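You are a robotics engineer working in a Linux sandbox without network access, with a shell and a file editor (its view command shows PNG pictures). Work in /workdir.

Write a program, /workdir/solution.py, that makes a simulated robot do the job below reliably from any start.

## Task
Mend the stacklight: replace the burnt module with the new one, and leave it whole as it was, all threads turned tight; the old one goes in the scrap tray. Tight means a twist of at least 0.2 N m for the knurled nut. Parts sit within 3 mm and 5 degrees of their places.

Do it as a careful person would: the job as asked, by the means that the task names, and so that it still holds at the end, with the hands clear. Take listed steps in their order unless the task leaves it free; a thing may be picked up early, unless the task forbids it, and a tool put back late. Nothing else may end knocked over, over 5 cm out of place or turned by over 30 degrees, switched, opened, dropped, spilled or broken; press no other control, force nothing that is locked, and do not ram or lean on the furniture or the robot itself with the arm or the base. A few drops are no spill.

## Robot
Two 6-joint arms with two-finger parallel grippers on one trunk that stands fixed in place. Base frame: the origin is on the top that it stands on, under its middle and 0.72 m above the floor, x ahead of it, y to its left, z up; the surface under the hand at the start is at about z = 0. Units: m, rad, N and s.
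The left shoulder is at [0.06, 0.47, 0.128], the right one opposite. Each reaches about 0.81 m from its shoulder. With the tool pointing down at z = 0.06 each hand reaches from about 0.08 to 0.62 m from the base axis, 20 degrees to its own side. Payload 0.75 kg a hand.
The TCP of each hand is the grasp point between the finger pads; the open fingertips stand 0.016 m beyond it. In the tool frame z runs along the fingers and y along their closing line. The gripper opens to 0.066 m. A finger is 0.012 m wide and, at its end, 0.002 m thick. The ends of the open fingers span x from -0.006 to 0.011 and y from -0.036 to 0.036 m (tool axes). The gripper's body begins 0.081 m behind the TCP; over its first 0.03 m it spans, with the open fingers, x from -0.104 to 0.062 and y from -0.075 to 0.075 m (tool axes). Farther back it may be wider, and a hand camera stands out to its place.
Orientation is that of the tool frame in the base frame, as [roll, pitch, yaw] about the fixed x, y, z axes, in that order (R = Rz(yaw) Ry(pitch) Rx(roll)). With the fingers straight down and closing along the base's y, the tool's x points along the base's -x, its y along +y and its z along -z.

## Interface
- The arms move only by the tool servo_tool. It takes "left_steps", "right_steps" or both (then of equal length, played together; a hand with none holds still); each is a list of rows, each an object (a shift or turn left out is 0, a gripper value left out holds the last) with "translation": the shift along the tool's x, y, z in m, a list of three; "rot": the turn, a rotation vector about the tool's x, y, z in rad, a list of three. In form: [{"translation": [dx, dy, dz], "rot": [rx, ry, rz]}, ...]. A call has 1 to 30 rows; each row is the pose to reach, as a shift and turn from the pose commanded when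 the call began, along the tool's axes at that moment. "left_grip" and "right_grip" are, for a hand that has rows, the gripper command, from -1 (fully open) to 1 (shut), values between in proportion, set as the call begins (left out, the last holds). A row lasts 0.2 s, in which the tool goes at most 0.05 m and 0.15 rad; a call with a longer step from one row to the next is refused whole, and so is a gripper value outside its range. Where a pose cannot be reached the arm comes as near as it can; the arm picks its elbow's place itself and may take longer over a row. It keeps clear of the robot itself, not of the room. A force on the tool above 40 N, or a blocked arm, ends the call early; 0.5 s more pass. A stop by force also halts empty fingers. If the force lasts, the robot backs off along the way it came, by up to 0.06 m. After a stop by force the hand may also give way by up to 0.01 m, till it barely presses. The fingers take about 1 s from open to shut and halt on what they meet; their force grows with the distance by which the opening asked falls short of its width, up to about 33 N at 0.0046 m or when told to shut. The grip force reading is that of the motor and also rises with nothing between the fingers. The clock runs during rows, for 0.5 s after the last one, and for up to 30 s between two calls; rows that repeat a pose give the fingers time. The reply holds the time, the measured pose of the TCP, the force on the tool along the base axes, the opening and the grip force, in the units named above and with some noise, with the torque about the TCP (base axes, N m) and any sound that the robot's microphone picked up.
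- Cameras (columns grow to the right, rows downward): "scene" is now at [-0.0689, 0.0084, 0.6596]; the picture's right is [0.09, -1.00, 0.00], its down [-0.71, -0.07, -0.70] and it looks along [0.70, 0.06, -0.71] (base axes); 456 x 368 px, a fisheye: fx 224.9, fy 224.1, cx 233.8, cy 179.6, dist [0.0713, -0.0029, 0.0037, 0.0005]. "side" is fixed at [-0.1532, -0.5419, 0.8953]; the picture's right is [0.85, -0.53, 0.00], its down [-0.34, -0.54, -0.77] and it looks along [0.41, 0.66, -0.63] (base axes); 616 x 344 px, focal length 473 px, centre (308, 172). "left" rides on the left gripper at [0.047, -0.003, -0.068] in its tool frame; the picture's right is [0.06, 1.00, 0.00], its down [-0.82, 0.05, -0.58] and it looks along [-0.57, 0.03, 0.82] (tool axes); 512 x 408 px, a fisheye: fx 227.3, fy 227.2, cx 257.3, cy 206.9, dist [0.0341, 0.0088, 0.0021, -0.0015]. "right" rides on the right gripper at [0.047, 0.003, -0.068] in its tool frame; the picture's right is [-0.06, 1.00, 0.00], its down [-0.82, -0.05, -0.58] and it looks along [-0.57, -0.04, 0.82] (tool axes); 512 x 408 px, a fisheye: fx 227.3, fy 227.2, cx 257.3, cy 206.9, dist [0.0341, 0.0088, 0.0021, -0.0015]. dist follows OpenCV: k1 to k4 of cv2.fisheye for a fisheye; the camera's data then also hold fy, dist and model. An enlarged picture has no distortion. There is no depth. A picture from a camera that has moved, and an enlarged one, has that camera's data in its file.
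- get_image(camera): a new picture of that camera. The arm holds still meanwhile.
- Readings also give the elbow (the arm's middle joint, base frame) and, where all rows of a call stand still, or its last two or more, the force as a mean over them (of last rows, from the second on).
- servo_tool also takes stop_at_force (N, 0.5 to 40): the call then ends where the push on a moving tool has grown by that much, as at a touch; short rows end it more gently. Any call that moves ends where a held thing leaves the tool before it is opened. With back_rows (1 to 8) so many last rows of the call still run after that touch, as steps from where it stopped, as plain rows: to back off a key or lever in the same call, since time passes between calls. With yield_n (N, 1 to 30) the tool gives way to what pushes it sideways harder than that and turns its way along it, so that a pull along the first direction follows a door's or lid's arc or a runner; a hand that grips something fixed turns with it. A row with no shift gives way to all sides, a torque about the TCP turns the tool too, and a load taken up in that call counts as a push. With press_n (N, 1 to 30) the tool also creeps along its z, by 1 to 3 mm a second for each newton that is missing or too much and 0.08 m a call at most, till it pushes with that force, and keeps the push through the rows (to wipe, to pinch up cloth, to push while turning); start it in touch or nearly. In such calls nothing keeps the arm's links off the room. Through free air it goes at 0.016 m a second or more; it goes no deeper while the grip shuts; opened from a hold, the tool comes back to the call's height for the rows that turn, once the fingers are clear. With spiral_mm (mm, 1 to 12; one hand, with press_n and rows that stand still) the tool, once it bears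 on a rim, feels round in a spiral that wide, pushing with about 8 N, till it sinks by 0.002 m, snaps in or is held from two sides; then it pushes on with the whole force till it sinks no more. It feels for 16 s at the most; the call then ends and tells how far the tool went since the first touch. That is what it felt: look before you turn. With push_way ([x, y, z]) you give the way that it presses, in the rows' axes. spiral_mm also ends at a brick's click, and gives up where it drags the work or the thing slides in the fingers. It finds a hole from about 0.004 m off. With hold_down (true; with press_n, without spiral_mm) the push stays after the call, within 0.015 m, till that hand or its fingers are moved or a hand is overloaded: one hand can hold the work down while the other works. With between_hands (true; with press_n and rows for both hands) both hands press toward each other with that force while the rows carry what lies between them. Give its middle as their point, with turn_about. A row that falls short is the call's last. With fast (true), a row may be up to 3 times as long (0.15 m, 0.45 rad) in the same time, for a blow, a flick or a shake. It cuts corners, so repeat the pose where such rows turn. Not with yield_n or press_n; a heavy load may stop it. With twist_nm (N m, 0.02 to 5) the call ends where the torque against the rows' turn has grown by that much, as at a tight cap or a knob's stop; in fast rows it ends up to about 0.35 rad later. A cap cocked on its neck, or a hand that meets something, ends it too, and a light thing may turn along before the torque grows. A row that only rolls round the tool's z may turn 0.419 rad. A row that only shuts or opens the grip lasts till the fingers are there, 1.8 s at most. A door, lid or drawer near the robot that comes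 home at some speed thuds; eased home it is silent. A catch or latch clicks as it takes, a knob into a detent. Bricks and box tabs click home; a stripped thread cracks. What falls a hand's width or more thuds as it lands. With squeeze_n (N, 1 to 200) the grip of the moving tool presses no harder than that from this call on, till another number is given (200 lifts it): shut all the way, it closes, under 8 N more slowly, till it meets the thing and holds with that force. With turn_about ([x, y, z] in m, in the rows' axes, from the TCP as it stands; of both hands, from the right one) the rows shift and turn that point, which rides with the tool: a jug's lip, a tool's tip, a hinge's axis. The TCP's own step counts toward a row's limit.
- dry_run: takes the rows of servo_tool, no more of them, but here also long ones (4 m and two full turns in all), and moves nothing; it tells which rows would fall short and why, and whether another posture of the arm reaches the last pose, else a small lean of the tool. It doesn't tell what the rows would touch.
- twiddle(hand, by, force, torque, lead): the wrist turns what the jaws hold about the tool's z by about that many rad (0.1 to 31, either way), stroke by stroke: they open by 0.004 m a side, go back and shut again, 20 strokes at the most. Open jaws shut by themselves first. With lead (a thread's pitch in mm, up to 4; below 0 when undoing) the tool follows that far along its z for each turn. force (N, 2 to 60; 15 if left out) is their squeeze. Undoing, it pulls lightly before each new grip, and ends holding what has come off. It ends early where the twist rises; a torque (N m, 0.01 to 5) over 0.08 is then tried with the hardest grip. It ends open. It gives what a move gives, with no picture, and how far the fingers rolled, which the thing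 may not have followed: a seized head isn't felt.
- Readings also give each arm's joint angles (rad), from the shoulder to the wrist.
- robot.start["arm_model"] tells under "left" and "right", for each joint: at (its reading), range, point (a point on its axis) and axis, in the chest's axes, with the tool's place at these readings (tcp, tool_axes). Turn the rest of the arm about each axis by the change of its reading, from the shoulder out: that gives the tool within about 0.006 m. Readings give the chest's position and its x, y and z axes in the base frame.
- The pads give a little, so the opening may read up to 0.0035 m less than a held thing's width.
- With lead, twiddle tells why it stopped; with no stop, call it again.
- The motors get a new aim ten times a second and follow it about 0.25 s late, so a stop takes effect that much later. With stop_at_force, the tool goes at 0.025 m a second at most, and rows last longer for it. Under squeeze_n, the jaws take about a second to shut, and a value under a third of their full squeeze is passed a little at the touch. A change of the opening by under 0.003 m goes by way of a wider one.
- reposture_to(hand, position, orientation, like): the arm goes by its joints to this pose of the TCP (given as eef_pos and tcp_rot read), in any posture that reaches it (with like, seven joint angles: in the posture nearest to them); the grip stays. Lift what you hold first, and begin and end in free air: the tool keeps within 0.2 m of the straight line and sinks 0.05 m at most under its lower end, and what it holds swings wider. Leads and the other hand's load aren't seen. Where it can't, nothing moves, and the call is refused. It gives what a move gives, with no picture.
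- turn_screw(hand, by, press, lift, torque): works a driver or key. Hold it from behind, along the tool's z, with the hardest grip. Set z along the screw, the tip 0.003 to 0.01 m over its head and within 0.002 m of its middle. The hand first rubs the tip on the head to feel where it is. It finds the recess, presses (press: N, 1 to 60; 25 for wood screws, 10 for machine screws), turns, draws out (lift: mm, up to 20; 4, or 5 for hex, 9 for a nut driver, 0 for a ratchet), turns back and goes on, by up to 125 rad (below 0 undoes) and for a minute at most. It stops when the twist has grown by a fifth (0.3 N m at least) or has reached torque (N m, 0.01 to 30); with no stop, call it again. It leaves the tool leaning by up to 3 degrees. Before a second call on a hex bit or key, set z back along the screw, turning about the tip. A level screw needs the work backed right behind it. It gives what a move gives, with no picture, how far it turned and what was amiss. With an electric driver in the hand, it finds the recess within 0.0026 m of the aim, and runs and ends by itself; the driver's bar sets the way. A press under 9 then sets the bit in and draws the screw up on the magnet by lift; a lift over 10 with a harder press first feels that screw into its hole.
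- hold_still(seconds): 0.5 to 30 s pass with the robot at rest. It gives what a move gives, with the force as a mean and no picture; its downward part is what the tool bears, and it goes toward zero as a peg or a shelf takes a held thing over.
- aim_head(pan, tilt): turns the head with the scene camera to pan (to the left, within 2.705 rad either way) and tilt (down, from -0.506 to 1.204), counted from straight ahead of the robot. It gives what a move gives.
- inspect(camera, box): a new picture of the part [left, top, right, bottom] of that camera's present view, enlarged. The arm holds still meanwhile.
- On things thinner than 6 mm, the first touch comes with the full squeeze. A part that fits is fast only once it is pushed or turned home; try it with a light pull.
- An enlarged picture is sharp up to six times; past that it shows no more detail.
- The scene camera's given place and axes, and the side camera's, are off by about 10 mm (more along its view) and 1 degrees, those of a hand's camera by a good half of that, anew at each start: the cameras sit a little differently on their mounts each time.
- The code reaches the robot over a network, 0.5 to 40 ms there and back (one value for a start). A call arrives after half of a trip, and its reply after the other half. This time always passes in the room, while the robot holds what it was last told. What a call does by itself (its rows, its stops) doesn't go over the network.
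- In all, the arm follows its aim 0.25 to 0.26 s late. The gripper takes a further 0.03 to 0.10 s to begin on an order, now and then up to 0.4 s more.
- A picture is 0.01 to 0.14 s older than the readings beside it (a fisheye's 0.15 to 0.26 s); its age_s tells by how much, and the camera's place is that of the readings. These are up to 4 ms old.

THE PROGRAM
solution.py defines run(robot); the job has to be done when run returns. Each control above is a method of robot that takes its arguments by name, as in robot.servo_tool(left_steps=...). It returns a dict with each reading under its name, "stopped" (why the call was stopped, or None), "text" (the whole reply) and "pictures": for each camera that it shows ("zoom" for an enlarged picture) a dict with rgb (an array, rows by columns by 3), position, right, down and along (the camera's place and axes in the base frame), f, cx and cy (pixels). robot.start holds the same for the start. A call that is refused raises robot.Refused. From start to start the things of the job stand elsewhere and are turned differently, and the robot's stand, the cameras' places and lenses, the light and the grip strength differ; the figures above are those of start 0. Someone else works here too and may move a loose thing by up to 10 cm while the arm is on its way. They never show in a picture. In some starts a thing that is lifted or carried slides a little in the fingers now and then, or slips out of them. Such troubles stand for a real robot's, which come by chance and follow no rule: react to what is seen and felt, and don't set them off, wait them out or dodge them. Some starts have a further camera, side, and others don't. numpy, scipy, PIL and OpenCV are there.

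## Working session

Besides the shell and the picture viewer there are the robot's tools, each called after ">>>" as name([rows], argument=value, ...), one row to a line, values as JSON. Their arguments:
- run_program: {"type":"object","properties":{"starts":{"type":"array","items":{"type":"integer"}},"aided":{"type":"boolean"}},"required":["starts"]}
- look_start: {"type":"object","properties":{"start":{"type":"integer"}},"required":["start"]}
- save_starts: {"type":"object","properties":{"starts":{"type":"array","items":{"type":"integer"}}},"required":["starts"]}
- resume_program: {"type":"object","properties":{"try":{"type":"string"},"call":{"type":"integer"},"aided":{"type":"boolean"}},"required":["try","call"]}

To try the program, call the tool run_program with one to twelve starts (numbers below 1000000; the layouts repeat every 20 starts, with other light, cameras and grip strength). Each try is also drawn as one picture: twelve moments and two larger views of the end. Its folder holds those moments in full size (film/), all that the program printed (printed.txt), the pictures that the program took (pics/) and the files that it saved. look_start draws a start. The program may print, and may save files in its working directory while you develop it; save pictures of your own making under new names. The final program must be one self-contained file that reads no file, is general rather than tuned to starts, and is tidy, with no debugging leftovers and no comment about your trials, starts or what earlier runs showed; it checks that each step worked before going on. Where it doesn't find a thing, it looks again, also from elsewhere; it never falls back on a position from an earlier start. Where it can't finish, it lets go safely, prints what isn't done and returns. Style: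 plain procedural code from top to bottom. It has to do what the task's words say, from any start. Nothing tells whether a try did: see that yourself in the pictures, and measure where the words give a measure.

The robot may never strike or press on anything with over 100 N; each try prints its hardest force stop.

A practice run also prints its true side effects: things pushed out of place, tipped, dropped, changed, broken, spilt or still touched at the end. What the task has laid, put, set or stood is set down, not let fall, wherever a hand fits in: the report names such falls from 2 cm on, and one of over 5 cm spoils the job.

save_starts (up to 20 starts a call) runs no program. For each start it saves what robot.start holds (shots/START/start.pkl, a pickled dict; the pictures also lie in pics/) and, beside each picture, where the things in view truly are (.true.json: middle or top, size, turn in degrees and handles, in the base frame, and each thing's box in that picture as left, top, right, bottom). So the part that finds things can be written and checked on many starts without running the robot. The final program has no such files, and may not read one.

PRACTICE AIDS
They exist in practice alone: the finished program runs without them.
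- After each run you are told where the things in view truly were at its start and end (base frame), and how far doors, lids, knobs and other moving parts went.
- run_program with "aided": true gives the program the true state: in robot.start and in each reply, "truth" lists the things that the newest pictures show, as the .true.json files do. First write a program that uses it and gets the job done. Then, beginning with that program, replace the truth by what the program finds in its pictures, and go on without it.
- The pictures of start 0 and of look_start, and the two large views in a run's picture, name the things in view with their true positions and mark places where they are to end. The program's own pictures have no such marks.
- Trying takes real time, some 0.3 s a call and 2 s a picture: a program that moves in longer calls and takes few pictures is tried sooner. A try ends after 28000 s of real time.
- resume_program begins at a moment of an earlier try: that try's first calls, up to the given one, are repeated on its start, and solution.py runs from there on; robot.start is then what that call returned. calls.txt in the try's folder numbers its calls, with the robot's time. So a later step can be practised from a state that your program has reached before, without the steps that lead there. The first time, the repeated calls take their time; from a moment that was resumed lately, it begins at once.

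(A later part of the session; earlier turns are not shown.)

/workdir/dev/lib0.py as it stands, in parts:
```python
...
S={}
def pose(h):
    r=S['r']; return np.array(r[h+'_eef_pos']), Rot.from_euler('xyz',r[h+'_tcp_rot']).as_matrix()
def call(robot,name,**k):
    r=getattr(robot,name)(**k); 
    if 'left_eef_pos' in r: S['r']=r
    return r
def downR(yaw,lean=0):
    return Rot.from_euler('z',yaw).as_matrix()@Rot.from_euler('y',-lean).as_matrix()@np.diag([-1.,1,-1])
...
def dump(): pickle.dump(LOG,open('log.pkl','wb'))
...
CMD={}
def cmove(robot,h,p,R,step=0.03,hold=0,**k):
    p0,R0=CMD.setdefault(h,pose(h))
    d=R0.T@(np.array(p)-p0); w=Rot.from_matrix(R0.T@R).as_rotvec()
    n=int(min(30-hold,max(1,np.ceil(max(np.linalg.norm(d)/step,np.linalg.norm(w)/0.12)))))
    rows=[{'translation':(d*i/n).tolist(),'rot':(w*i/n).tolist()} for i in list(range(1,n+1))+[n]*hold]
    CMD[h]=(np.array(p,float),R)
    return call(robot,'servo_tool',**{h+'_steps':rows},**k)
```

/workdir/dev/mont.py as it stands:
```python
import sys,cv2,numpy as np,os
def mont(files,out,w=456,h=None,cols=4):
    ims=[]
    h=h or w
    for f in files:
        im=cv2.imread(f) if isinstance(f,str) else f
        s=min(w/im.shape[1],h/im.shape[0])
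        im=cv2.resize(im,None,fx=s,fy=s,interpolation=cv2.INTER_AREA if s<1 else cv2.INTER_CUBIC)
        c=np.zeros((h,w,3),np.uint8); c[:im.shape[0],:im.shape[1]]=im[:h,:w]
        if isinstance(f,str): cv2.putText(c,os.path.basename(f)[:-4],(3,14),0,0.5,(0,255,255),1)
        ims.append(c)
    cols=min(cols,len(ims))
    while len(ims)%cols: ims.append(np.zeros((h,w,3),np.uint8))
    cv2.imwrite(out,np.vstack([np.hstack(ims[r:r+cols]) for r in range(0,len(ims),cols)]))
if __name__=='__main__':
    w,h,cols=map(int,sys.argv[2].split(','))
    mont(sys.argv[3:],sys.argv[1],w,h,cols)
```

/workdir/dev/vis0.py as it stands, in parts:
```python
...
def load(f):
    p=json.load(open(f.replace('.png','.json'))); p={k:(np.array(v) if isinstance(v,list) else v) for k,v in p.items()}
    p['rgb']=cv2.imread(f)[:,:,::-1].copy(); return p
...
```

```bash
cd /workdir && python3 dev/mont.py dev/m.png 456,368,4 $(for i in 0 1 2 3 4 9 10 11 15 18 5 7; do ls shots/$i/pics/*scene.png; done) && cat shots/0/pics/*scene.true.json | head -c 3500; ls shots/0/pics
```

```text
{"time_s": 0.0, "things": [{"name": "green module", "centre": [0.266, 0.14, 0.086], "size": [0.054, 0.054, 0.032], "yaw": -90.0, "tilt": 0, "foot_top_z": [0.07, 0.102], "box": [190, 232, 209, 244]}, {"name": "new module", "centre": [0.15, 0.075, 0.016], "size": [0.054, 0.054, 0.032], "yaw": 59.0, "tilt": 0, "foot_top_z": [0.0, 0.032], "box": [207, 270, 227, 291]}, {"name": "red module", "centre": [0.266, 0.14, 0.15], "size": [0.054, 0.054, 0.032], "yaw": -90.0, "tilt": 0, "foot_top_z": [0.134, 0.166], "box": [187, 220, 206, 233]}, {"name": "buzzer module", "centre": [0.266, 0.14, 0.177], "size": [0.054, 0.054, 0.022], "yaw": -90.0, "tilt": 0, "foot_top_z": [0.166, 0.188], "box": [185, 213, 205, 226]}, {"name": "stacklight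 cover", "centre": [0.266, 0.14, 0.193], "size": [0.054, 0.054, 0.011], "yaw": -90.0, "tilt": 0, "foot_top_z": [0.188, 0.199], "box": [183, 203, 204, 221]}, {"name": "knurled nut", "centre": [0.266, 0.14, 0.21], "size": [0.026, 0.026, 0.022], "yaw": -90.0, "tilt": 0, "foot_top_z": [0.199, 0.221], "box": [187, 202, 198, 214]}, {"name": "burnt module", "centre": [0.266, 0.14, 0.118], "size": [0.054, 0.054, 0.032], "yaw": -90.0, "tilt": 0, "foot_top_z": [0.102, 0.134], "box": [189, 226, 208, 239]}, {"name": "scrap tray", "top": [0.341, -0.015, 0.004], "size": [0.112, 0.102], "yaw": -90.0}, {"name": "thumb nut", "centre": [0.216, -0.43, 0.011], "size": [0.026, 0.026, 0.022], "yaw": -90.0, "tilt": 0, "foot_top_z": [0.0, 0.022], "box": [368, 259, 379, 269]}, {"name": "flanged bush", "centre": [0.241, -0.348, 0.018], "size": [0.023, 0.023, 0.036], "yaw": -90.0, "tilt": 0, "foot_top_z": [0.0, 0.036], "box": [345, 252, 355, 262]}, {"name": "flanged bush", "centre": [0.241, -0.292, 0.018], "size": [0.023, 0.023, 0.036], "yaw": -90.0, "tilt": 0, "foot_top_z": [0.0, 0.036], "box": [330, 253, 338, 263]}, {"name": "ring gear", "centre": [0.386, -0.27, 0.012], "size": [0.174, 0.171, 0.024], "yaw": -90.0, "tilt": 0, "foot_top_z": [0.0, 0.024], "box": [297, 200, 346, 246]}, {"name": "gear set leaflet", "centre": [0.615, -0.49, 0.133], "size": [0.42, 0.193, 0.265], "yaw": -90.0, "tilt": 0, "foot_top_z": [0.0, 0.265], "box": [309, 117, 419, 202]}, {"name": "flanged bush", "centre": [0.241, -0.236, 0.018], "size": [0.023, 0.023, 0.036], "yaw": -90.0, "tilt": 0, "foot_top_z": [0.0, 0.036], "box": [313, 253, 322, 263]}, {"name": "flanged bush", "centre": [0.241, -0.18, 0.018], "size": [0.023, 0.023, 0.036], "yaw": -90.0, "tilt": 0, "foot_top_z": [0.0, 0.036], "box": [297, 253, 305, 263]}, {"name":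 "stacklight leaflet", "centre": [0.559, 0.063, 0.133], "size": [0.42, 0.193, 0.265], "yaw": -90.0, "tilt": 0, "foot_top_z": [0.0, 0.265], "box": [175, 120, 295, 205]}]}000_left.json
000_left.png
000_left.true.json
000_right.json
000_right.png
000_right.true.json
000_scene.json
000_scene.png
000_scene.true.json
000_side.json
000_side.png
000_side.true.json
```

View /workdir/dev/m.png

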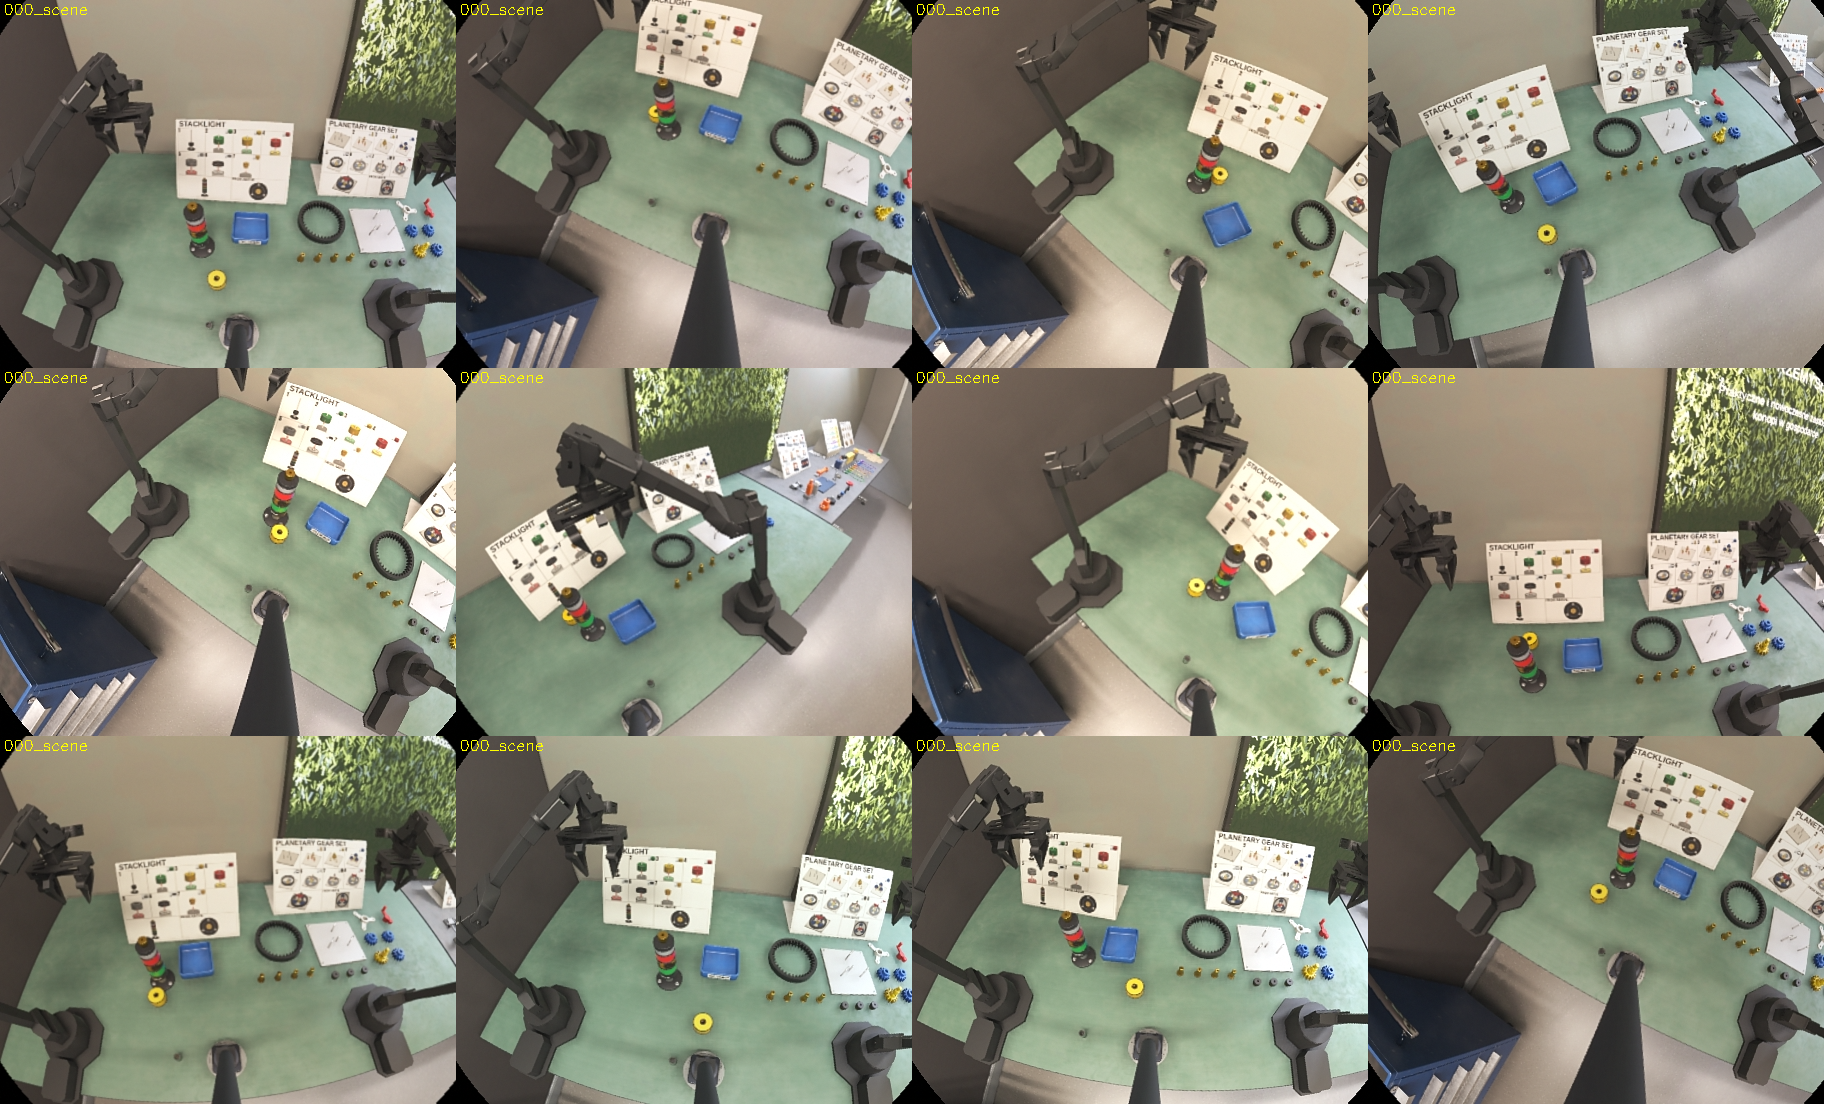

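```bash
cd /workdir && cat > dev/lay.py <<'E'
import json,glob,pickle,numpy as np
L={}
for s in range(20):
    T={}
    for f in glob.glob(f'shots/{s}/pics/*.true.json'):
        for t in json.load(open(f))['things']:
            T.setdefault(t['name'],[])
            if t not in T[t['name']] and all(np.linalg.norm(np.array(t.get('centre',t.get('top')))-np.array(u.get('centre',u.get('top'))))>0.002 for u in T[t['name']]): T[t['name']].append(t)
    L[s]=T
if __name__=='__main__':
  for s,T in L.items():
    st=pickle.load(open(f'shots/{s}/start.pkl','rb'))
    g=lambda n:(T[n][0].get('centre',T[n][0].get('top'))[:2],T[n][0]['yaw']) if n in T else None
    print(s,'stack',g('knurled nut')[0],'new',g('new module'),'tray',g('scrap tray'),'leaf',g('stacklight leaflet'),'L',np.round(st['left_eef_pos'],2),'R',np.round(st['right_eef_pos'],2), 'sock',[ (n,g(n)[0]) for n in T if 'sock' in n])
  print(set(n for T in L.values() for n in T))
E
python3 dev/lay.py; python3 - <<'E'
import pickle,numpy as np
st=pickle.load(open('/workdir/shots/0/start.pkl','rb'))
print(st.keys()); print(st['arm_model']['left'])
st=pickle.load(open('/workdir/shots/9/start.pkl','rb'))
print(st['arm_model']['right'])
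for s in range(20):
    st=pickle.load(open(f'/workdir/shots/{s}/start.pkl','rb')); print(s,st['chest position'],st['chest axes'],st['arm_model']['left'].get('joints',[{}])[0] if isinstance(st['arm_model']['left'],dict) else '',np.round(st['pictures']['scene']['position'],3))
E
```

```text
0 stack [0.266, 0.14] new ([0.15, 0.075], 59.0) tray ([0.341, -0.015], -90.0) leaf ([0.559, 0.063], -90.0) L [0.31 0.28 0.37] R [ 0.3  -0.47  0.32] sock []
1 stack [0.266, 0.24] new ([0.301, 0.299], -46.0) tray ([0.341, 0.085], -90.0) leaf ([0.58, 0.278], -88.0) L [0.3  0.34 0.37] R [ 0.3  -0.47  0.33] sock []
2 stack [0.266, 0.14] new ([0.322, 0.098], 20.0) tray ([0.192, -0.009], 148.0) leaf ([0.568, 0.115], -77.0) L [0.29 0.3  0.37] R [ 0.3  -0.47  0.33] sock []
3 stack [0.266, 0.14] new ([0.118, 0.053], 31.0) tray ([0.274, -0.011], 11.0) leaf ([0.473, 0.12], -86.0) L [0.28 0.31 0.37] R [ 0.3  -0.47  0.33] sock []
4 stack [0.266, 0.14] new ([0.21, 0.098], 39.0) tray ([0.341, -0.015], -90.0) leaf ([0.571, 0.11], -82.0) L [0.31 0.28 0.37] R [ 0.3  -0.47  0.32] sock []
5 stack [0.266, 0.24] new ([0.17, 0.055], 20.0) tray ([0.317, 0.122], 180.0) leaf ([0.546, 0.359], -96.0) L [0.29 0.31 0.37] R [ 0.3  -0.47  0.32] sock []
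6 stack [0.266, 0.14] new ([0.289, 0.237], 167.0) tray ([0.341, -0.015], -90.0) leaf ([0.53, 0.2], -96.0) L [0.27 0.23 0.37] R [ 0.3  -0.47  0.33] sock []
7 stack [0.266, 0.14] new ([0.17, 0.174], -106.0) tray ([0.341, -0.015], -90.0) leaf ([0.548, 0.085], -87.0) L [0.27 0.23 0.37] R [ 0.3  -0.47  0.33] sock []
8 stack [0.316, 0.24] new ([0.184, 0.086], -101.0) tray ([0.391, 0.085], -90.0) leaf None L [0.24 0.34 0.37] R [ 0.3  -0.47  0.33] sock [('socket', [0.066, 0.18])]
9 stack [0.316, -0.01] new ([0.394, 0.034], 146.0) tray ([0.258, -0.129], 88.0) leaf ([0.593, -0.034], -77.0) L [0.3  0.47 0.36] R [ 0.25 -0.14  0.37] sock [('socket', [0.066, -0.07])]
10 stack [0.316, 0.14] new ([0.266, 0.197], -20.0) tray ([0.292, -0.009], -49.0) leaf ([0.594, 0.132], -111.0) L [0.31 0.28 0.37] R [ 0.3  -0.47  0.33] sock []
11 stack [0.266, 0.14] new ([0.404, 0.161], 88.0) tray ([0.341, -0.015], -90.0) leaf ([0.586, 0.109], -91.0) L [0.3  0.29 0.37] R [ 0.3  -0.47  0.32] sock []
12 stack [0.266, 0.14] new ([0.17, 0.109], -1.0) tray ([0.341, -0.015], -90.0) leaf ([0.6, 0.126], -94.0) L [0.3  0.29 0.37] R [ 0.3  -0.47  0.32] sock []
13 stack [0.316, 0.14] new ([0.265, 0.065], -127.0) tray ([0.391, -0.015], -90.0) leaf ([0.578, 0.109], -87.0) L [0.3  0.3  0.37] R [ 0.3  -0.47  0.32] sock []
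14 stack [0.266, 0.14] new ([0.206, 0.08], 126.0) tray ([0.341, -0.015], -90.0) leaf ([0.544, 0.246], -98.0) L [0.3  0.29 0.37] R [ 0.3  -0.47  0.33] sock []
15 stack [0.266, 0.19] new ([0.198, 0.198], -143.0) tray ([0.325, 0.077], 4.0) leaf ([0.52, 0.129], -90.0) L [0.27 0.32 0.37] R [ 0.3  -0.47  0.33] sock []
16 stack [0.316, 0.14] new ([0.225, -0.056], 43.0) tray ([0.391, -0.015], -90.0) leaf ([0.584, 0.131], -93.0) L [0.31 0.28 0.37] R [ 0.3  -0.47  0.32] sock []
17 stack [0.266, 0.14] new ([0.164, 0.092], -70.0) tray ([0.341, -0.015], -90.0) leaf ([0.554, 0.146], -103.0) L [0.29 0.3  0.37] R [ 0.3  -0.47  0.33] sock []
18 stack [0.266, 0.14] new ([0.131, 0.017], -179.0) tray ([0.341, -0.015], -90.0) leaf ([0.562, 0.245], -89.0) L [0.31 0.29 0.37] R [ 0.3  -0.47  0.32] sock []
19 stack [0.266, 0.19] new ([0.181, -0.028], -177.0) tray ([0.341, 0.035], -90.0) leaf ([0.558, 0.304], -78.0) L [0.26 0.33 0.39] R [ 0.3  -0.47  0.33] sock []
{'green module', 'new module', 'knurled nut', 'ring gear', 'socket', 'thumb nut', 'burnt module', 'flanged bush', 'stacklight cover', 'stacklight leaflet', 'buzzer module', 'red module', 'scrap tray', 'gear set leaflet'}
dict_keys(['stopped', 'text', 't', 'left_eef_pos', 'left_tcp_rot', 'left_force', 'left_torque', 'left_grip_width', 'left_grasp_force', 'left_joint angles', 'left_elbow', 'right_eef_pos', 'right_tcp_rot', 'right_force', 'right_torque', 'right_grip_width', 'right_grasp_force', 'right_joint angles', 'right_elbow', 'chest position', 'chest axes', 'head pan, tilt', 'pictures', 'arm_model'])
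{'at': [0.64525, -0.03613, 0.0, 1.11596, -0.0007, 2.07397, 0.64403], 'range': [[-3.05433, 3.05433], [-1.81514, 1.22173], [0.0, 0.0], [0.03491, 3.10669], [-3.05433, 3.05433], [-1.8326, 2.19911], [-3.05433, 3.05433]], 'point': [[0.06, 0.47, -0.048], [0.06, 0.47, 0.0], [0.06, 0.47, 0.0], [0.0989, 0.4407, 0.302], [0.2398, 0.3346, 0.3963], [0.3103, 0.2816, 0.4434], [0.3093, 0.2824, 0.3387]], 'axis': [[0.0, 0.0, -1.0], [0.6014, 0.7989, 0.0], [0.0, 0.0, 0.0], [0.6014, 0.7989, 0.0], [-0.7046, 0.5304, -0.4714], [0.6011, 0.7991, 0.0007], [0.0095, -0.0079, 0.9999]], 'slides': [False, False, False, False, False, False, False], 'tcp': [0.3085, 0.2832, 0.2437], 'tool_axes': [[-1.0, 0.0001, 0.0087], [0.0001, 1.0, 0.0079], [-0.0087, 0.0079, -0.9999]]}
{'at': [1.04266, 0.2789, 0.0, 0.68661, 0.00175, 2.18969, 1.03725], 'range': [[-3.05433, 3.05433], [-1.81514, 1.22173], [0.0, 0.0], [0.03491, 3.10669], [-3.05433, 3.05433], [-1.8326, 2.19911], [-3.05433, 3.05433]], 'point': [[0.06, -0.47, -0.048], [0.06, -0.47, 0.0], [0.06, -0.47, 0.0], [0.1305, -0.3492, 0.272], [0.2134, -0.2072, 0.3858], [0.2548, -0.1361, 0.4428], [0.2539, -0.1373, 0.338]], 'axis': [[0.0, 0.0, 1.0], [-0.8637, 0.5039, 0.0], [0.0, 0.0, 0.0], [-0.8637, 0.5039, 0.0], [0.4144, 0.7103, 0.569], [-0.8643, 0.5031, 0.0015], [-0.0081, -0.0111, -0.9999]], 'slides': [False, False, False, False, False, False, False], 'tcp': [0.2532, -0.1383, 0.243], 'tool_axes': [[-1.0, -0.0057, 0.0074], [-0.0057, 0.9999, -0.011], [-0.0073, -0.0111, -0.9999]]}
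0 [0.0, -0.0002, 0.128] [[1.0, 0.0, 0.0], [0.0, 1.0, 0.0], [0.0, 0.0, 1.0]] {} [-0.069  0.008  0.66 ]
1 [0.0001, 0.0, 0.1282] [[1.0, 0.0, 0.0], [0.0, 1.0, 0.0], [0.0, 0.0, 1.0]] {} [-0.102  0.024  0.629]
2 [-0.0001, 0.0, 0.1278] [[1.0, 0.0, 0.0], [0.0, 1.0, 0.0], [0.0, 0.0, 1.0]] {} [-0.104  0.046  0.637]
3 [0.0001, -0.0, 0.128] [[1.0, 0.0, 0.0], [0.0, 1.0, 0.0], [0.0, 0.0, 1.0]] {} [-0.09  -0.027  0.639]
4 [-0.0001, 0.0001, 0.1279] [[1.0, 0.0, 0.0], [0.0, 1.0, 0.0], [0.0, 0.0, 1.0]] {} [-0.11   0.036  0.628]
5 [0.0, 0.0, 0.1279] [[1.0, 0.0, 0.0], [0.0, 1.0, 0.0], [0.0, 0.0, 1.0]] {} [-0.075  0.009  0.651]
6 [0.0, 0.0001, 0.1279] [[1.0, 0.0, 0.0], [0.0, 1.0, 0.0], [0.0, 0.0, 1.0]] {} [-0.103 -0.022  0.628]
7 [0.0001, -0.0, 0.1279] [[1.0, 0.0, 0.0], [0.0, 1.0, 0.0], [0.0, 0.0, 1.0]] {} [-0.107  0.03   0.628]
8 [-0.0, 0.0, 0.128] [[1.0, 0.0, 0.0], [0.0, 1.0, 0.0], [0.0, 0.0, 1.0]] {} [-0.1    0.014  0.628]
9 [-0.0, -0.0, 0.1279] [[1.0, 0.0004, 0.0], [-0.0004, 1.0, 0.0], [0.0, 0.0, 1.0]] {} [-0.089 -0.057  0.659]
10 [0.0001, 0.0001, 0.1282] [[1.0, 0.0, 0.0], [0.0, 1.0, 0.0], [0.0, 0.0, 1.0]] {} [-0.098  0.059  0.651]
11 [0.0001, -0.0, 0.1281] [[1.0, 0.0, 0.0], [0.0, 1.0, 0.0], [0.0, 0.0, 1.0]] {} [-0.058 -0.009  0.682]
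12 [-0.0001, -0.0, 0.1281] [[1.0, 0.0, 0.0], [0.0, 1.0, 0.0], [0.0, 0.0, 1.0]] {} [-0.081 -0.035  0.652]
13 [0.0, 0.0001, 0.1278] [[1.0, 0.0, 0.0], [0.0, 1.0, 0.0], [0.0, 0.0, 1.0]] {} [-0.101  0.02   0.629]
14 [0.0002, 0.0001, 0.1279] [[1.0, 0.0, 0.0], [0.0, 1.0, 0.0], [0.0, 0.0, 1.0]] {} [-0.065  0.012  0.667]
15 [0.0, 0.0, 0.1279] [[1.0, 0.0, 0.0], [0.0, 1.0, 0.0], [0.0, 0.0, 1.0]] {} [-0.071 -0.01   0.656]
16 [0.0001, 0.0, 0.1279] [[1.0, 0.0, 0.0], [0.0, 1.0, 0.0], [0.0, 0.0, 1.0]] {} [-0.094  0.021  0.634]
17 [-0.0, 0.0001, 0.1281] [[1.0, 0.0, 0.0], [0.0, 1.0, 0.0], [0.0, 0.0, 1.0]] {} [-0.081 -0.018  0.646]
18 [0.0001, -0.0002, 0.1282] [[1.0, 0.0, 0.0], [0.0, 1.0, 0.0], [0.0, 0.0, 1.0]] {} [-0.069  0.014  0.66 ]
19 [0.0001, 0.0, 0.128] [[1.0, 0.0, 0.0], [0.0, 1.0, 0.0], [0.0, 0.0, 1.0]] {} [-0.07  -0.019  0.66 ]
```

```bash
cd /workdir && cat > dev/show.py <<'E'
import pickle,sys,cv2,numpy as np
from mont import mont
log=pickle.load(open(sys.argv[1]+'/log.pkl','rb'))
w,h,c=map(int,sys.argv[2].split(','))
sel=sys.argv[3:]
ims=[]
for i,(tag,p,rd) in enumerate(log):
    if not sel or any(s==str(i) or (not s.isdigit() and s in tag) for s in sel):
        im=p['rgb'][:,:,::-1].copy(); cv2.putText(im,f'{i} {tag}',(4,20),0,0.7,(0,255,255),2); ims.append(im)
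print([(i,t[0]) for i,t in enumerate(log)])
mont(ims,'dev/m.png',w,h,c)
E
python3 dev/show.py runs/005_start0 512,512,3 0 2 4
```

```text
[(0, 'fing-1'), (1, 'fing-0.5'), (2, 'fing0'), (3, 'fing0.5'), (4, 'fing0.9'), (5, 'fing-1'), (6, 'atnut'), (7, 'side'), (8, 'after'), (9, 'side')]
```

View /workdir/dev/m.png

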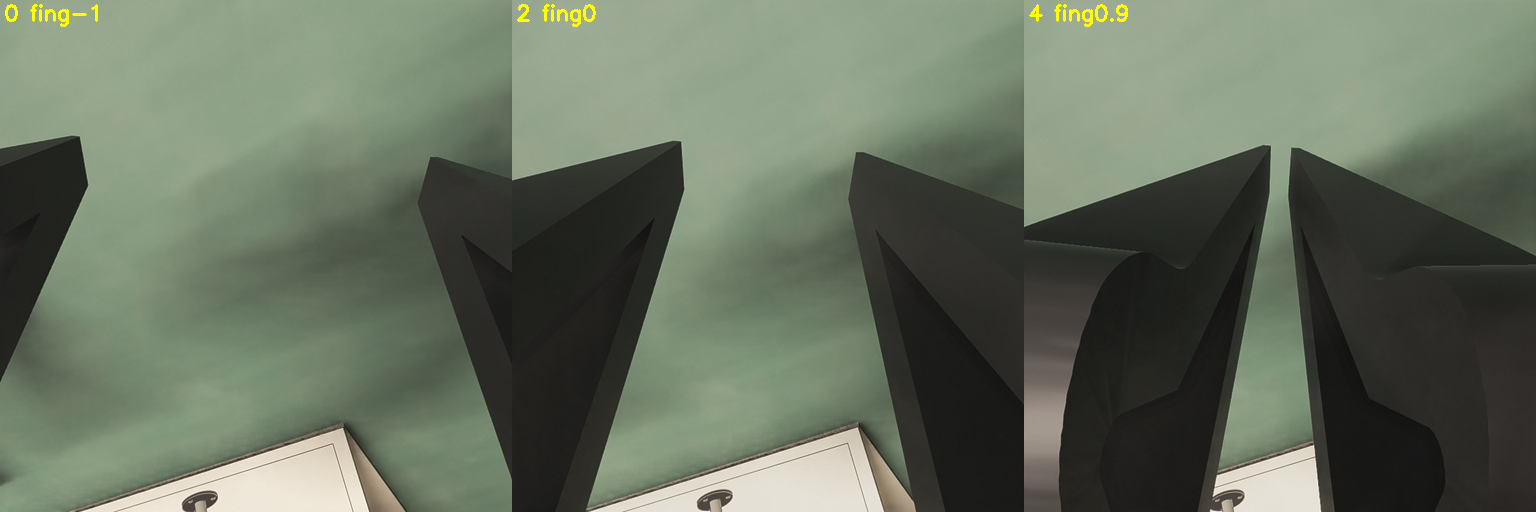

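```bash
cd /workdir && python3 dev/show.py runs/008_start0 380,380,5 _high _at _held _table
```

```text
[(0, 'nut_held'), (1, 'knurled_table'), (2, 'cover_high'), (3, 'cover_at'), (4, 'cover_held'), (5, 'cover_table'), (6, 'buzzer_high'), (7, 'buzzer_at'), (8, 'buzzer_held'), (9, 'buzzer_table'), (10, 'red_high'), (11, 'red_at'), (12, 'red_held'), (13, 'red_table'), (14, 'burnt_high'), (15, 'burnt_at'), (16, 'burnt_held'), (17, 'burnt_table'), (18, 'green_high'), (19, 'side'), (20, 'side')]
```

View /workdir/dev/m.png

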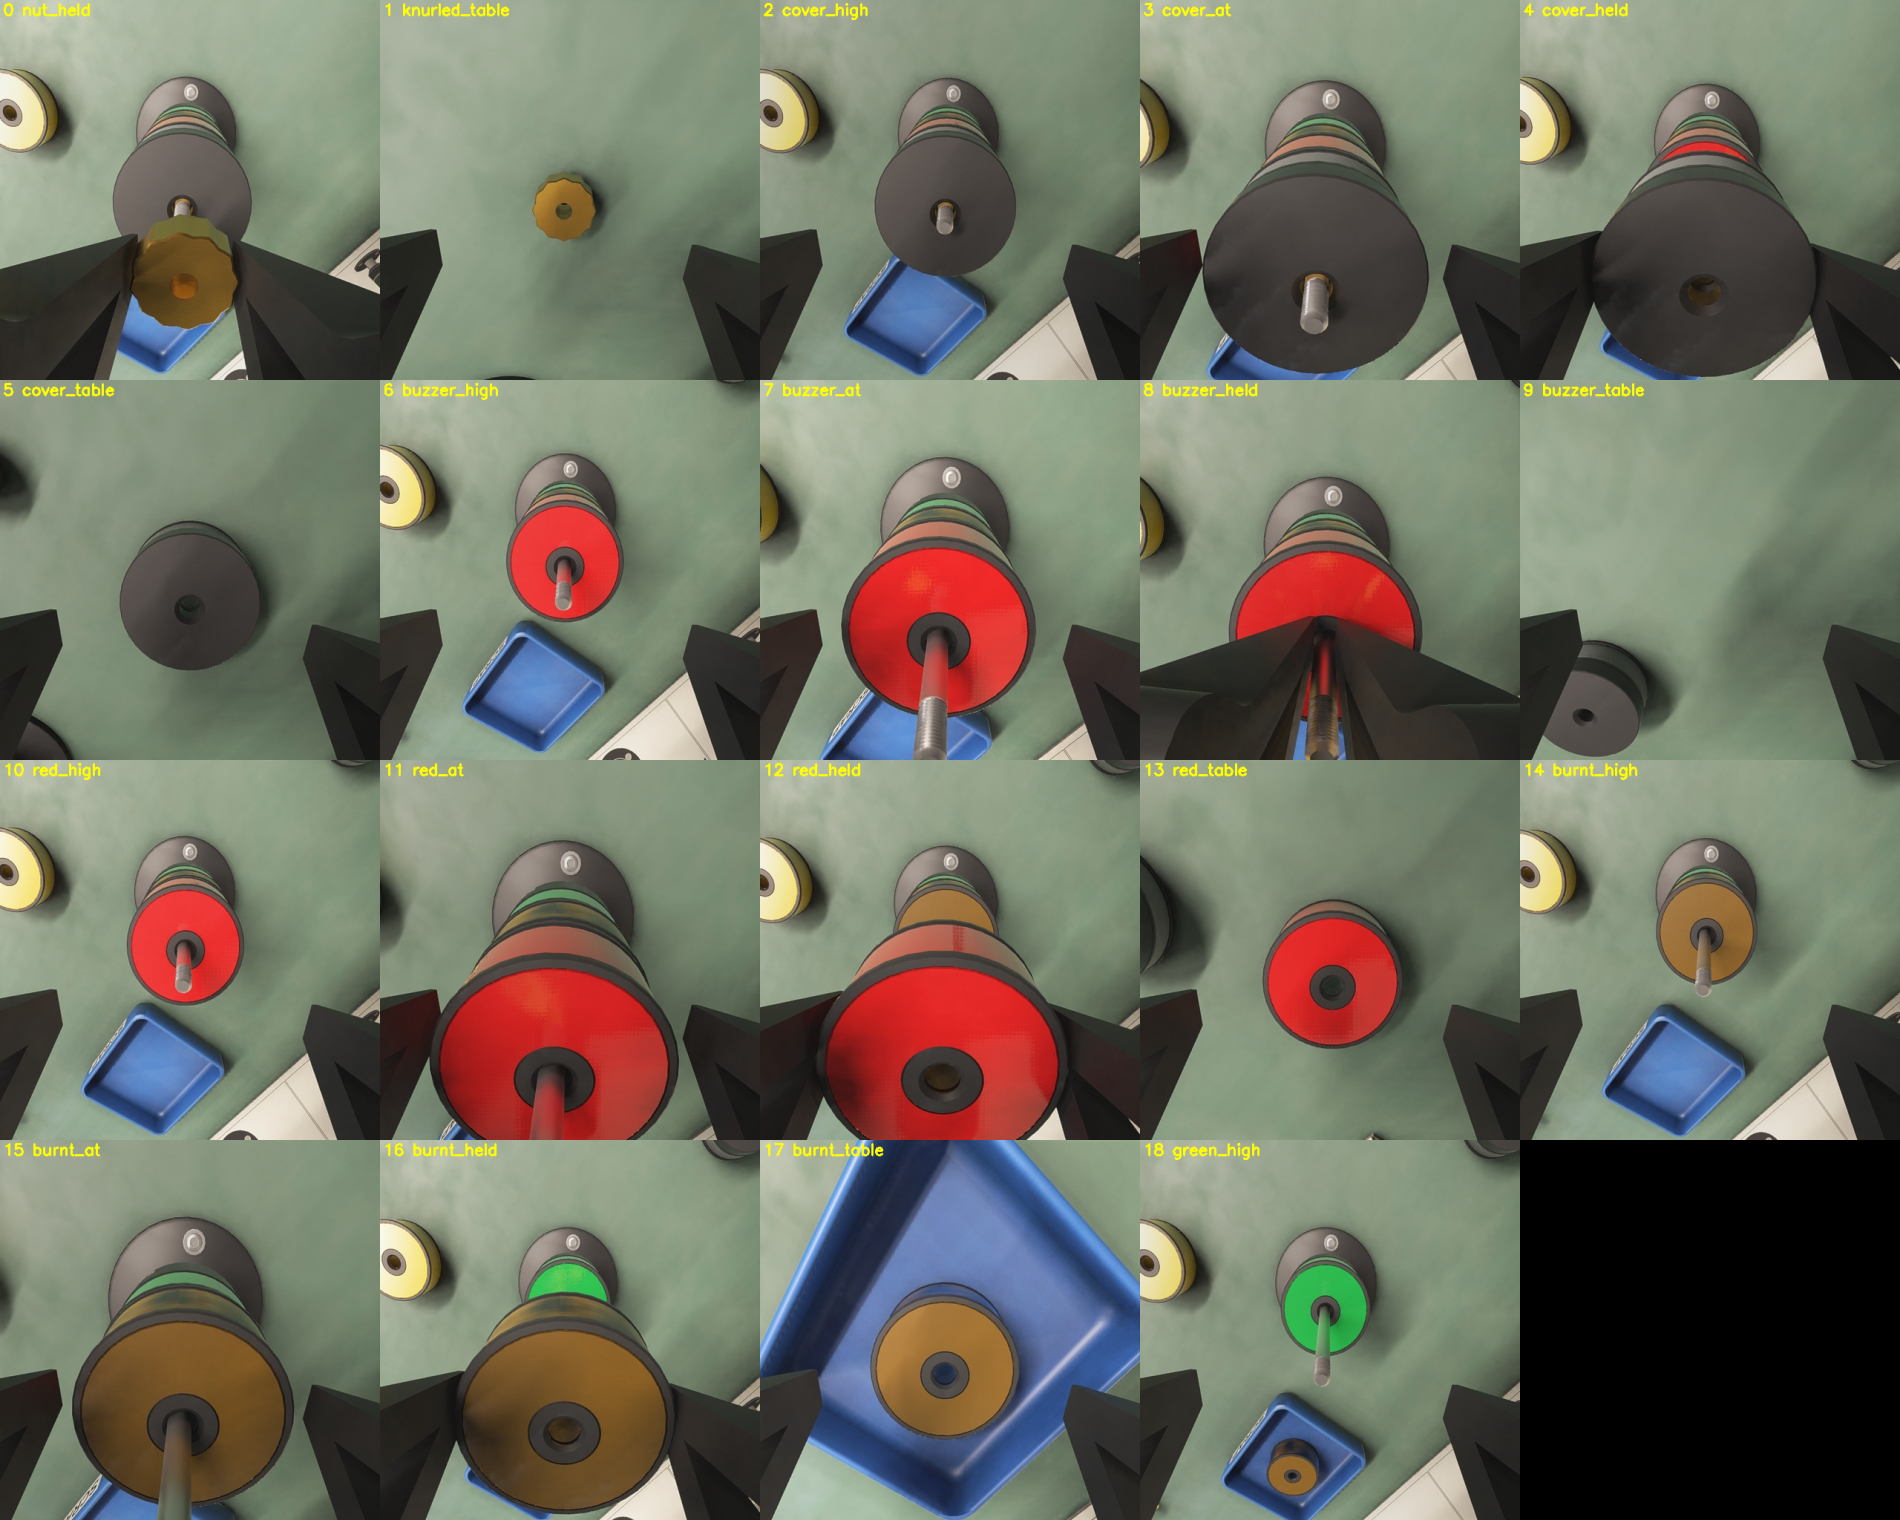

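```bash
cd /workdir && cat > dev/t4.py <<'E'
from vis0 import *
from skimage import measure
E
python3 -c "import skimage" 2>&1 | tail -1
cat > dev/t4.py <<'E'
from vis0 import *
log=pickle.load(open('runs/005_start0/log.pkl','rb'))
obs={}
for tag,p,rd in log[:6]:
    tp=np.array(rd['left_eef_pos']); tR=Rot.from_euler('xyz',rd['left_tcp_rot']).as_matrix(); w=rd['left_grip_width']
    g=cv2.GaussianBlur(p['rgb'].astype(np.float32).mean(2),(0,0),0.7)
    big=cv2.resize(g,None,fx=4,fy=4,interpolation=cv2.INTER_CUBIC)
    m=(big<75).astype(np.uint8)
    cs,_=cv2.findContours(m,cv2.RETR_EXTERNAL,cv2.CHAIN_APPROX_NONE)
    cs=sorted(cs,key=cv2.contourArea)[-2:]
    cam=tR.T@(p['position']-tp); A=tR.T@np.c_[p['right'],p['down'],p['along']]
    print(tag,w,cam)
    for c in cs:
        ap=cv2.approxPolyDP(c,5,True)[:,0]/4+0.125
        side=-1 if ap[:,0].mean()<256 else 1
        pts=[u for u in ap if 100<u[1]<512]
        # intersect with inner plane y=side*w/2 assuming camera offset
        out=[]
        for u in pts:
            d=A@np.array([(u[0]-p['cx'])/p['f'],(u[1]-p['cy'])/p['f'],1]); out.append((u.round(1),d))
        print('  ',side,[tuple(o[0]) for o in out][:9])
        obs[(tag,w,side)]=(cam,out)
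E
python3 dev/t4.py | sed 's/np.float64//g'
```

```text
ModuleNotFoundError: No module named 'skimage'
fing-1 0.0663 [ 0.048  -0.003  -0.0685]
   -1 [((78.6), (136.9)), ((69.6), (136.6)), ((0.1), (149.4)), ((0.1), (380.9)), ((19.1), (342.1)), ((87.6), (185.9))]
   1 [((430.9), (157.4)), ((420.4), (190.1)), ((412.9), (192.6)), ((409.1), (200.6)), ((397.1), (207.9)), ((394.9), (210.9)), ((395.6), (215.6)), ((402.4), (216.4)), ((405.4), (214.4))]
fing-0.5 0.05 [ 0.0479 -0.0029 -0.0682]
   -1 [((122.4), (139.4)), ((114.4), (138.9)), ((0.1), (162.6)), ((0.1), (511.9)), ((6.1), (511.9)), ((128.6), (187.9))]
   1 [((389.1), (154.9)), ((378.1), (200.9)), ((379.6), (212.1)), ((376.4), (210.9)), ((374.6), (216.9)), ((370.6), (219.6)), ((370.6), (224.9)), ((366.4), (228.9)), ((367.4), (230.6))]
fing0 0.0328 [ 0.0476 -0.0029 -0.0686]
   -1 [((168.1), (142.1)), ((160.1), (141.6)), ((0.1), (180.9)), ((0.1), (511.9)), ((74.6), (511.9)), ((73.9), (508.6)), ((171.1), (192.4))]
   1 [((345.1), (152.6)), ((336.6), (199.9)), ((345.6), (248.1)), ((365.4), (331.6)), ((397.9), (484.4)), ((397.1), (488.9)), ((384.4), (474.1)), ((381.6), (467.9)), ((373.4), (458.1))]
fing0.5 0.0171 [ 0.0478 -0.0027 -0.0685]
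   -1 [((211.1), (144.6)), ((200.6), (144.9)), ((0.1), (203.1)), ((0.1), (404.9)), ((20.4), (401.1)), ((0.1), (429.4)), ((0.1), (511.9)), ((134.9), (511.9)), ((212.1), (192.4))]
   1 [((302.6), (150.6)), ((297.1), (198.4)), ((332.1), (429.1)), ((334.4), (434.1)), ((346.6), (511.9)), ((511.9), (511.9)), ((511.9), (508.6)), ((491.1), (462.9)), ((465.1), (417.4))]
fing0.9 0.0039 [ 0.0475 -0.0031 -0.0685]
   -1 [((246.1), (146.6)), ((238.9), (145.9)), ((0.1), (227.4)), ((0.1), (339.4)), ((7.9), (338.1)), ((7.1), (341.6)), ((10.6), (341.4)), ((10.9), (339.6)), ((13.6), (340.1))]
   1 [((268.4), (148.6)), ((264.9), (199.6)), ((289.6), (443.6)), ((291.9), (449.9)), ((298.6), (511.9)), ((511.9), (511.9)), ((511.9), (255.4)), ((464.6), (232.1)), ((477.6), (229.9))]
fing-1 0.0657 [ 0.0475 -0.0031 -0.0685]
   -1 [((78.4), (136.9)), ((70.6), (136.6)), ((0.1), (149.4)), ((0.1), (380.4)), ((25.4), (328.9)), ((87.9), (185.4))]
   1 [((431.6), (157.4)), ((417.4), (204.4)), ((511.9), (476.9)), ((511.9), (177.6)), ((501.4), (175.4)), ((496.4), (171.1)), ((493.9), (172.4)), ((492.9), (169.6)), ((490.6), (171.6))]
```

```bash
cd /workdir && cp dev/lib0.py solution.py && cat >> solution.py <<'E'
def run(robot):
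    S['r']=robot.start; h='left'; rec=[]
    def note(tag):
        r=S['r']; rec.append((tag,r['t'],CMD[h][0].copy(),CMD[h][1].copy(),np.array(r[h+'_eef_pos']),pose(h)[1],np.array(r[h+'_joint angles']),np.array(r[h+'_force']),np.array(r[h+'_torque'])))
    P=np.array([0.25,0.24,0.26]); u=P[:2]-[0.06,0.47]; u/=np.linalg.norm(u); R=downR(np.arctan2(u[1],u[0]))
    rad=np.r_[u,0]; tan=np.cross([0,0,1],rad); up=np.array([0,0,1.])
    cmove(robot,h,P,R); note('first')
    for name,d in (('tan',tan),('rad',rad),('up',up)):
        for s in (1,-1):
            cmove(robot,h,P+s*d*0.03,R); note(name+'out')
            cmove(robot,h,P,R,step=0.01); note(name+str(s))
            for w in (0.5,0.5,1,2,4,8):
                call(robot,'hold_still',seconds=w); note('hold')
        for k in list(range(1,13))+list(range(11,-13,-1)):
            cmove(robot,h,P+k*d*0.001,R); note(name+'ramp')
    for s in (1,-1):
        cmove(robot,h,P+s*(tan+rad+up)*0.03,R); note('out')
        for amp in (0.008,0.005):
            rows=[]
            n=24
            for i in range(n):
                a=amp*(1-i/n); ph=i*np.pi/2
                rows.append({'translation':[a*np.cos(ph),a*np.sin(ph),a*np.cos(ph+0.8)],'rot':[6*a*np.cos(ph),6*a*np.sin(ph),0]})
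            cmove(robot,h,P,R); note('back')
            call(robot,'servo_tool',left_steps=rows+[{}]); note('dither')
            call(robot,'hold_still',seconds=3); note('hold')
            cmove(robot,h,P+s*(tan+rad+up)*0.03,R); note('out')
    pickle.dump((rec,robot.start['arm_model']),open('rec.pkl','wb'))
E
```

```text
(no output)
```

>>> run_program(starts=[0,8])

```text
start 0: the program ran to its end; ended at 251 s after 175 calls; force stops 0; side effects: none; picture: runs/015_start0/film.png
truly, at the start (base frame, m): green module middle [0.266, 0.14, 0.086], turned -90.0 degrees; new module middle [0.15, 0.075, 0.016], turned 59.0 degrees; red module middle [0.266, 0.14, 0.15], turned -90.0 degrees; buzzer module middle [0.266, 0.14, 0.177], turned -90.0 degrees; stacklight cover middle [0.266, 0.14, 0.193], turned -90.0 degrees; knurled nut middle [0.266, 0.14, 0.21], turned -90.0 degrees; burnt module middle [0.266, 0.14, 0.118], turned -90.0 degrees; scrap tray top [0.341, -0.015, 0.004], turned -90.0 degrees; thumb nut middle [0.216, -0.43, 0.011], turned -90.0 degrees; flanged bush middle [0.241, -0.348, 0.018], turned -90.0 degrees; flanged bush middle [0.241, -0.292, 0.018], turned -90.0 degrees; ring gear middle [0.386, -0.27, 0.012], turned -90.0 degrees; gear set leaflet middle [0.615, -0.49, 0.133], turned -90.0 degrees; flanged bush middle [0.241, -0.236, 0.018], turned -90.0 degrees; flanged bush middle [0.241, -0.18, 0.018], turned -90.0 degrees; stacklight leaflet middle [0.559, 0.063, 0.133], turned -90.0 degrees
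truly, at the end (base frame, m): green module middle [0.266, 0.14, 0.086], turned -90.0 degrees; new module middle [0.15, 0.075, 0.016], turned 59.0 degrees; red module middle [0.266, 0.14, 0.15], turned -90.0 degrees; buzzer module middle [0.266, 0.14, 0.177], turned -90.0 degrees; stacklight cover middle [0.266, 0.14, 0.193], turned -90.0 degrees; knurled nut middle [0.266, 0.14, 0.21], turned -90.0 degrees; burnt module middle [0.266, 0.14, 0.118], turned -90.0 degrees; scrap tray top [0.341, -0.015, 0.004], turned -90.0 degrees; thumb nut middle [0.216, -0.43, 0.011], turned -90.0 degrees; socket middle [0.016, 0.08, 0.014], turned -96.0 degrees; flanged bush middle [0.241, -0.348, 0.018], turned -90.0 degrees; flanged bush middle [0.241, -0.292, 0.018], turned -90.0 degrees; scrap tray middle [0.341, -0.015, 0.018], turned -90.0 degrees; ring gear middle [0.386, -0.27, 0.012], turned -90.0 degrees; gear set leaflet middle [0.615, -0.49, 0.133], turned -90.0 degrees; flanged bush middle [0.241, -0.236, 0.018], turned -90.0 degrees

start 8: the program ran to its end; ended at 255 s after 175 calls; force stops 0; side effects: none; picture: runs/015_start8/film.png
truly, at the start (base frame, m): green module middle [0.316, 0.24, 0.086], turned -90.0 degrees; new module middle [0.184, 0.086, 0.016], turned -101.0 degrees; red module middle [0.316, 0.24, 0.15], turned -90.0 degrees; buzzer module middle [0.316, 0.24, 0.177], turned -90.0 degrees; stacklight cover middle [0.316, 0.24, 0.193], turned -90.0 degrees; knurled nut middle [0.316, 0.24, 0.21], turned -90.0 degrees; burnt module middle [0.316, 0.24, 0.118], turned -90.0 degrees; scrap tray top [0.391, 0.085, 0.004], turned -90.0 degrees; thumb nut middle [0.266, -0.33, 0.011], turned -90.0 degrees; flanged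 bush middle [0.291, -0.248, 0.018], turned -90.0 degrees; flanged bush middle [0.291, -0.192, 0.018], turned -90.0 degrees; socket middle [0.066, 0.18, 0.014], turned -96.0 degrees; gear set leaflet middle [0.665, -0.39, 0.133], turned -90.0 degrees
truly, at the end (base frame, m): green module middle [0.316, 0.24, 0.086], turned -90.0 degrees; new module middle [0.184, 0.086, 0.016], turned -101.0 degrees; red module middle [0.316, 0.24, 0.15], turned -90.0 degrees; buzzer module middle [0.316, 0.24, 0.177], turned -90.0 degrees; stacklight cover middle [0.316, 0.24, 0.193], turned -90.0 degrees; knurled nut middle [0.316, 0.24, 0.21], turned -90.0 degrees; burnt module middle [0.316, 0.24, 0.118], turned -90.0 degrees; scrap tray top [0.391, 0.085, 0.004], turned -90.0 degrees; socket middle [0.066, 0.18, 0.014], turned -96.0 degrees; scrap tray middle [0.391, 0.085, 0.018], turned -90.0 degrees; thumb nut middle [0.266, -0.33, 0.011], turned -90.0 degrees; flanged bush middle [0.291, -0.248, 0.018], turned -90.0 degrees; flanged bush middle [0.291, -0.08, 0.018], turned -90.0 degrees; stacklight leaflet middle [0.586, 0.147, 0.133], turned -89.0 degrees; flanged bush middle [0.291, -0.192, 0.018], turned -90.0 degrees; gear set leaflet middle [0.665, -0.39, 0.133], turned -90.0 degrees
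```

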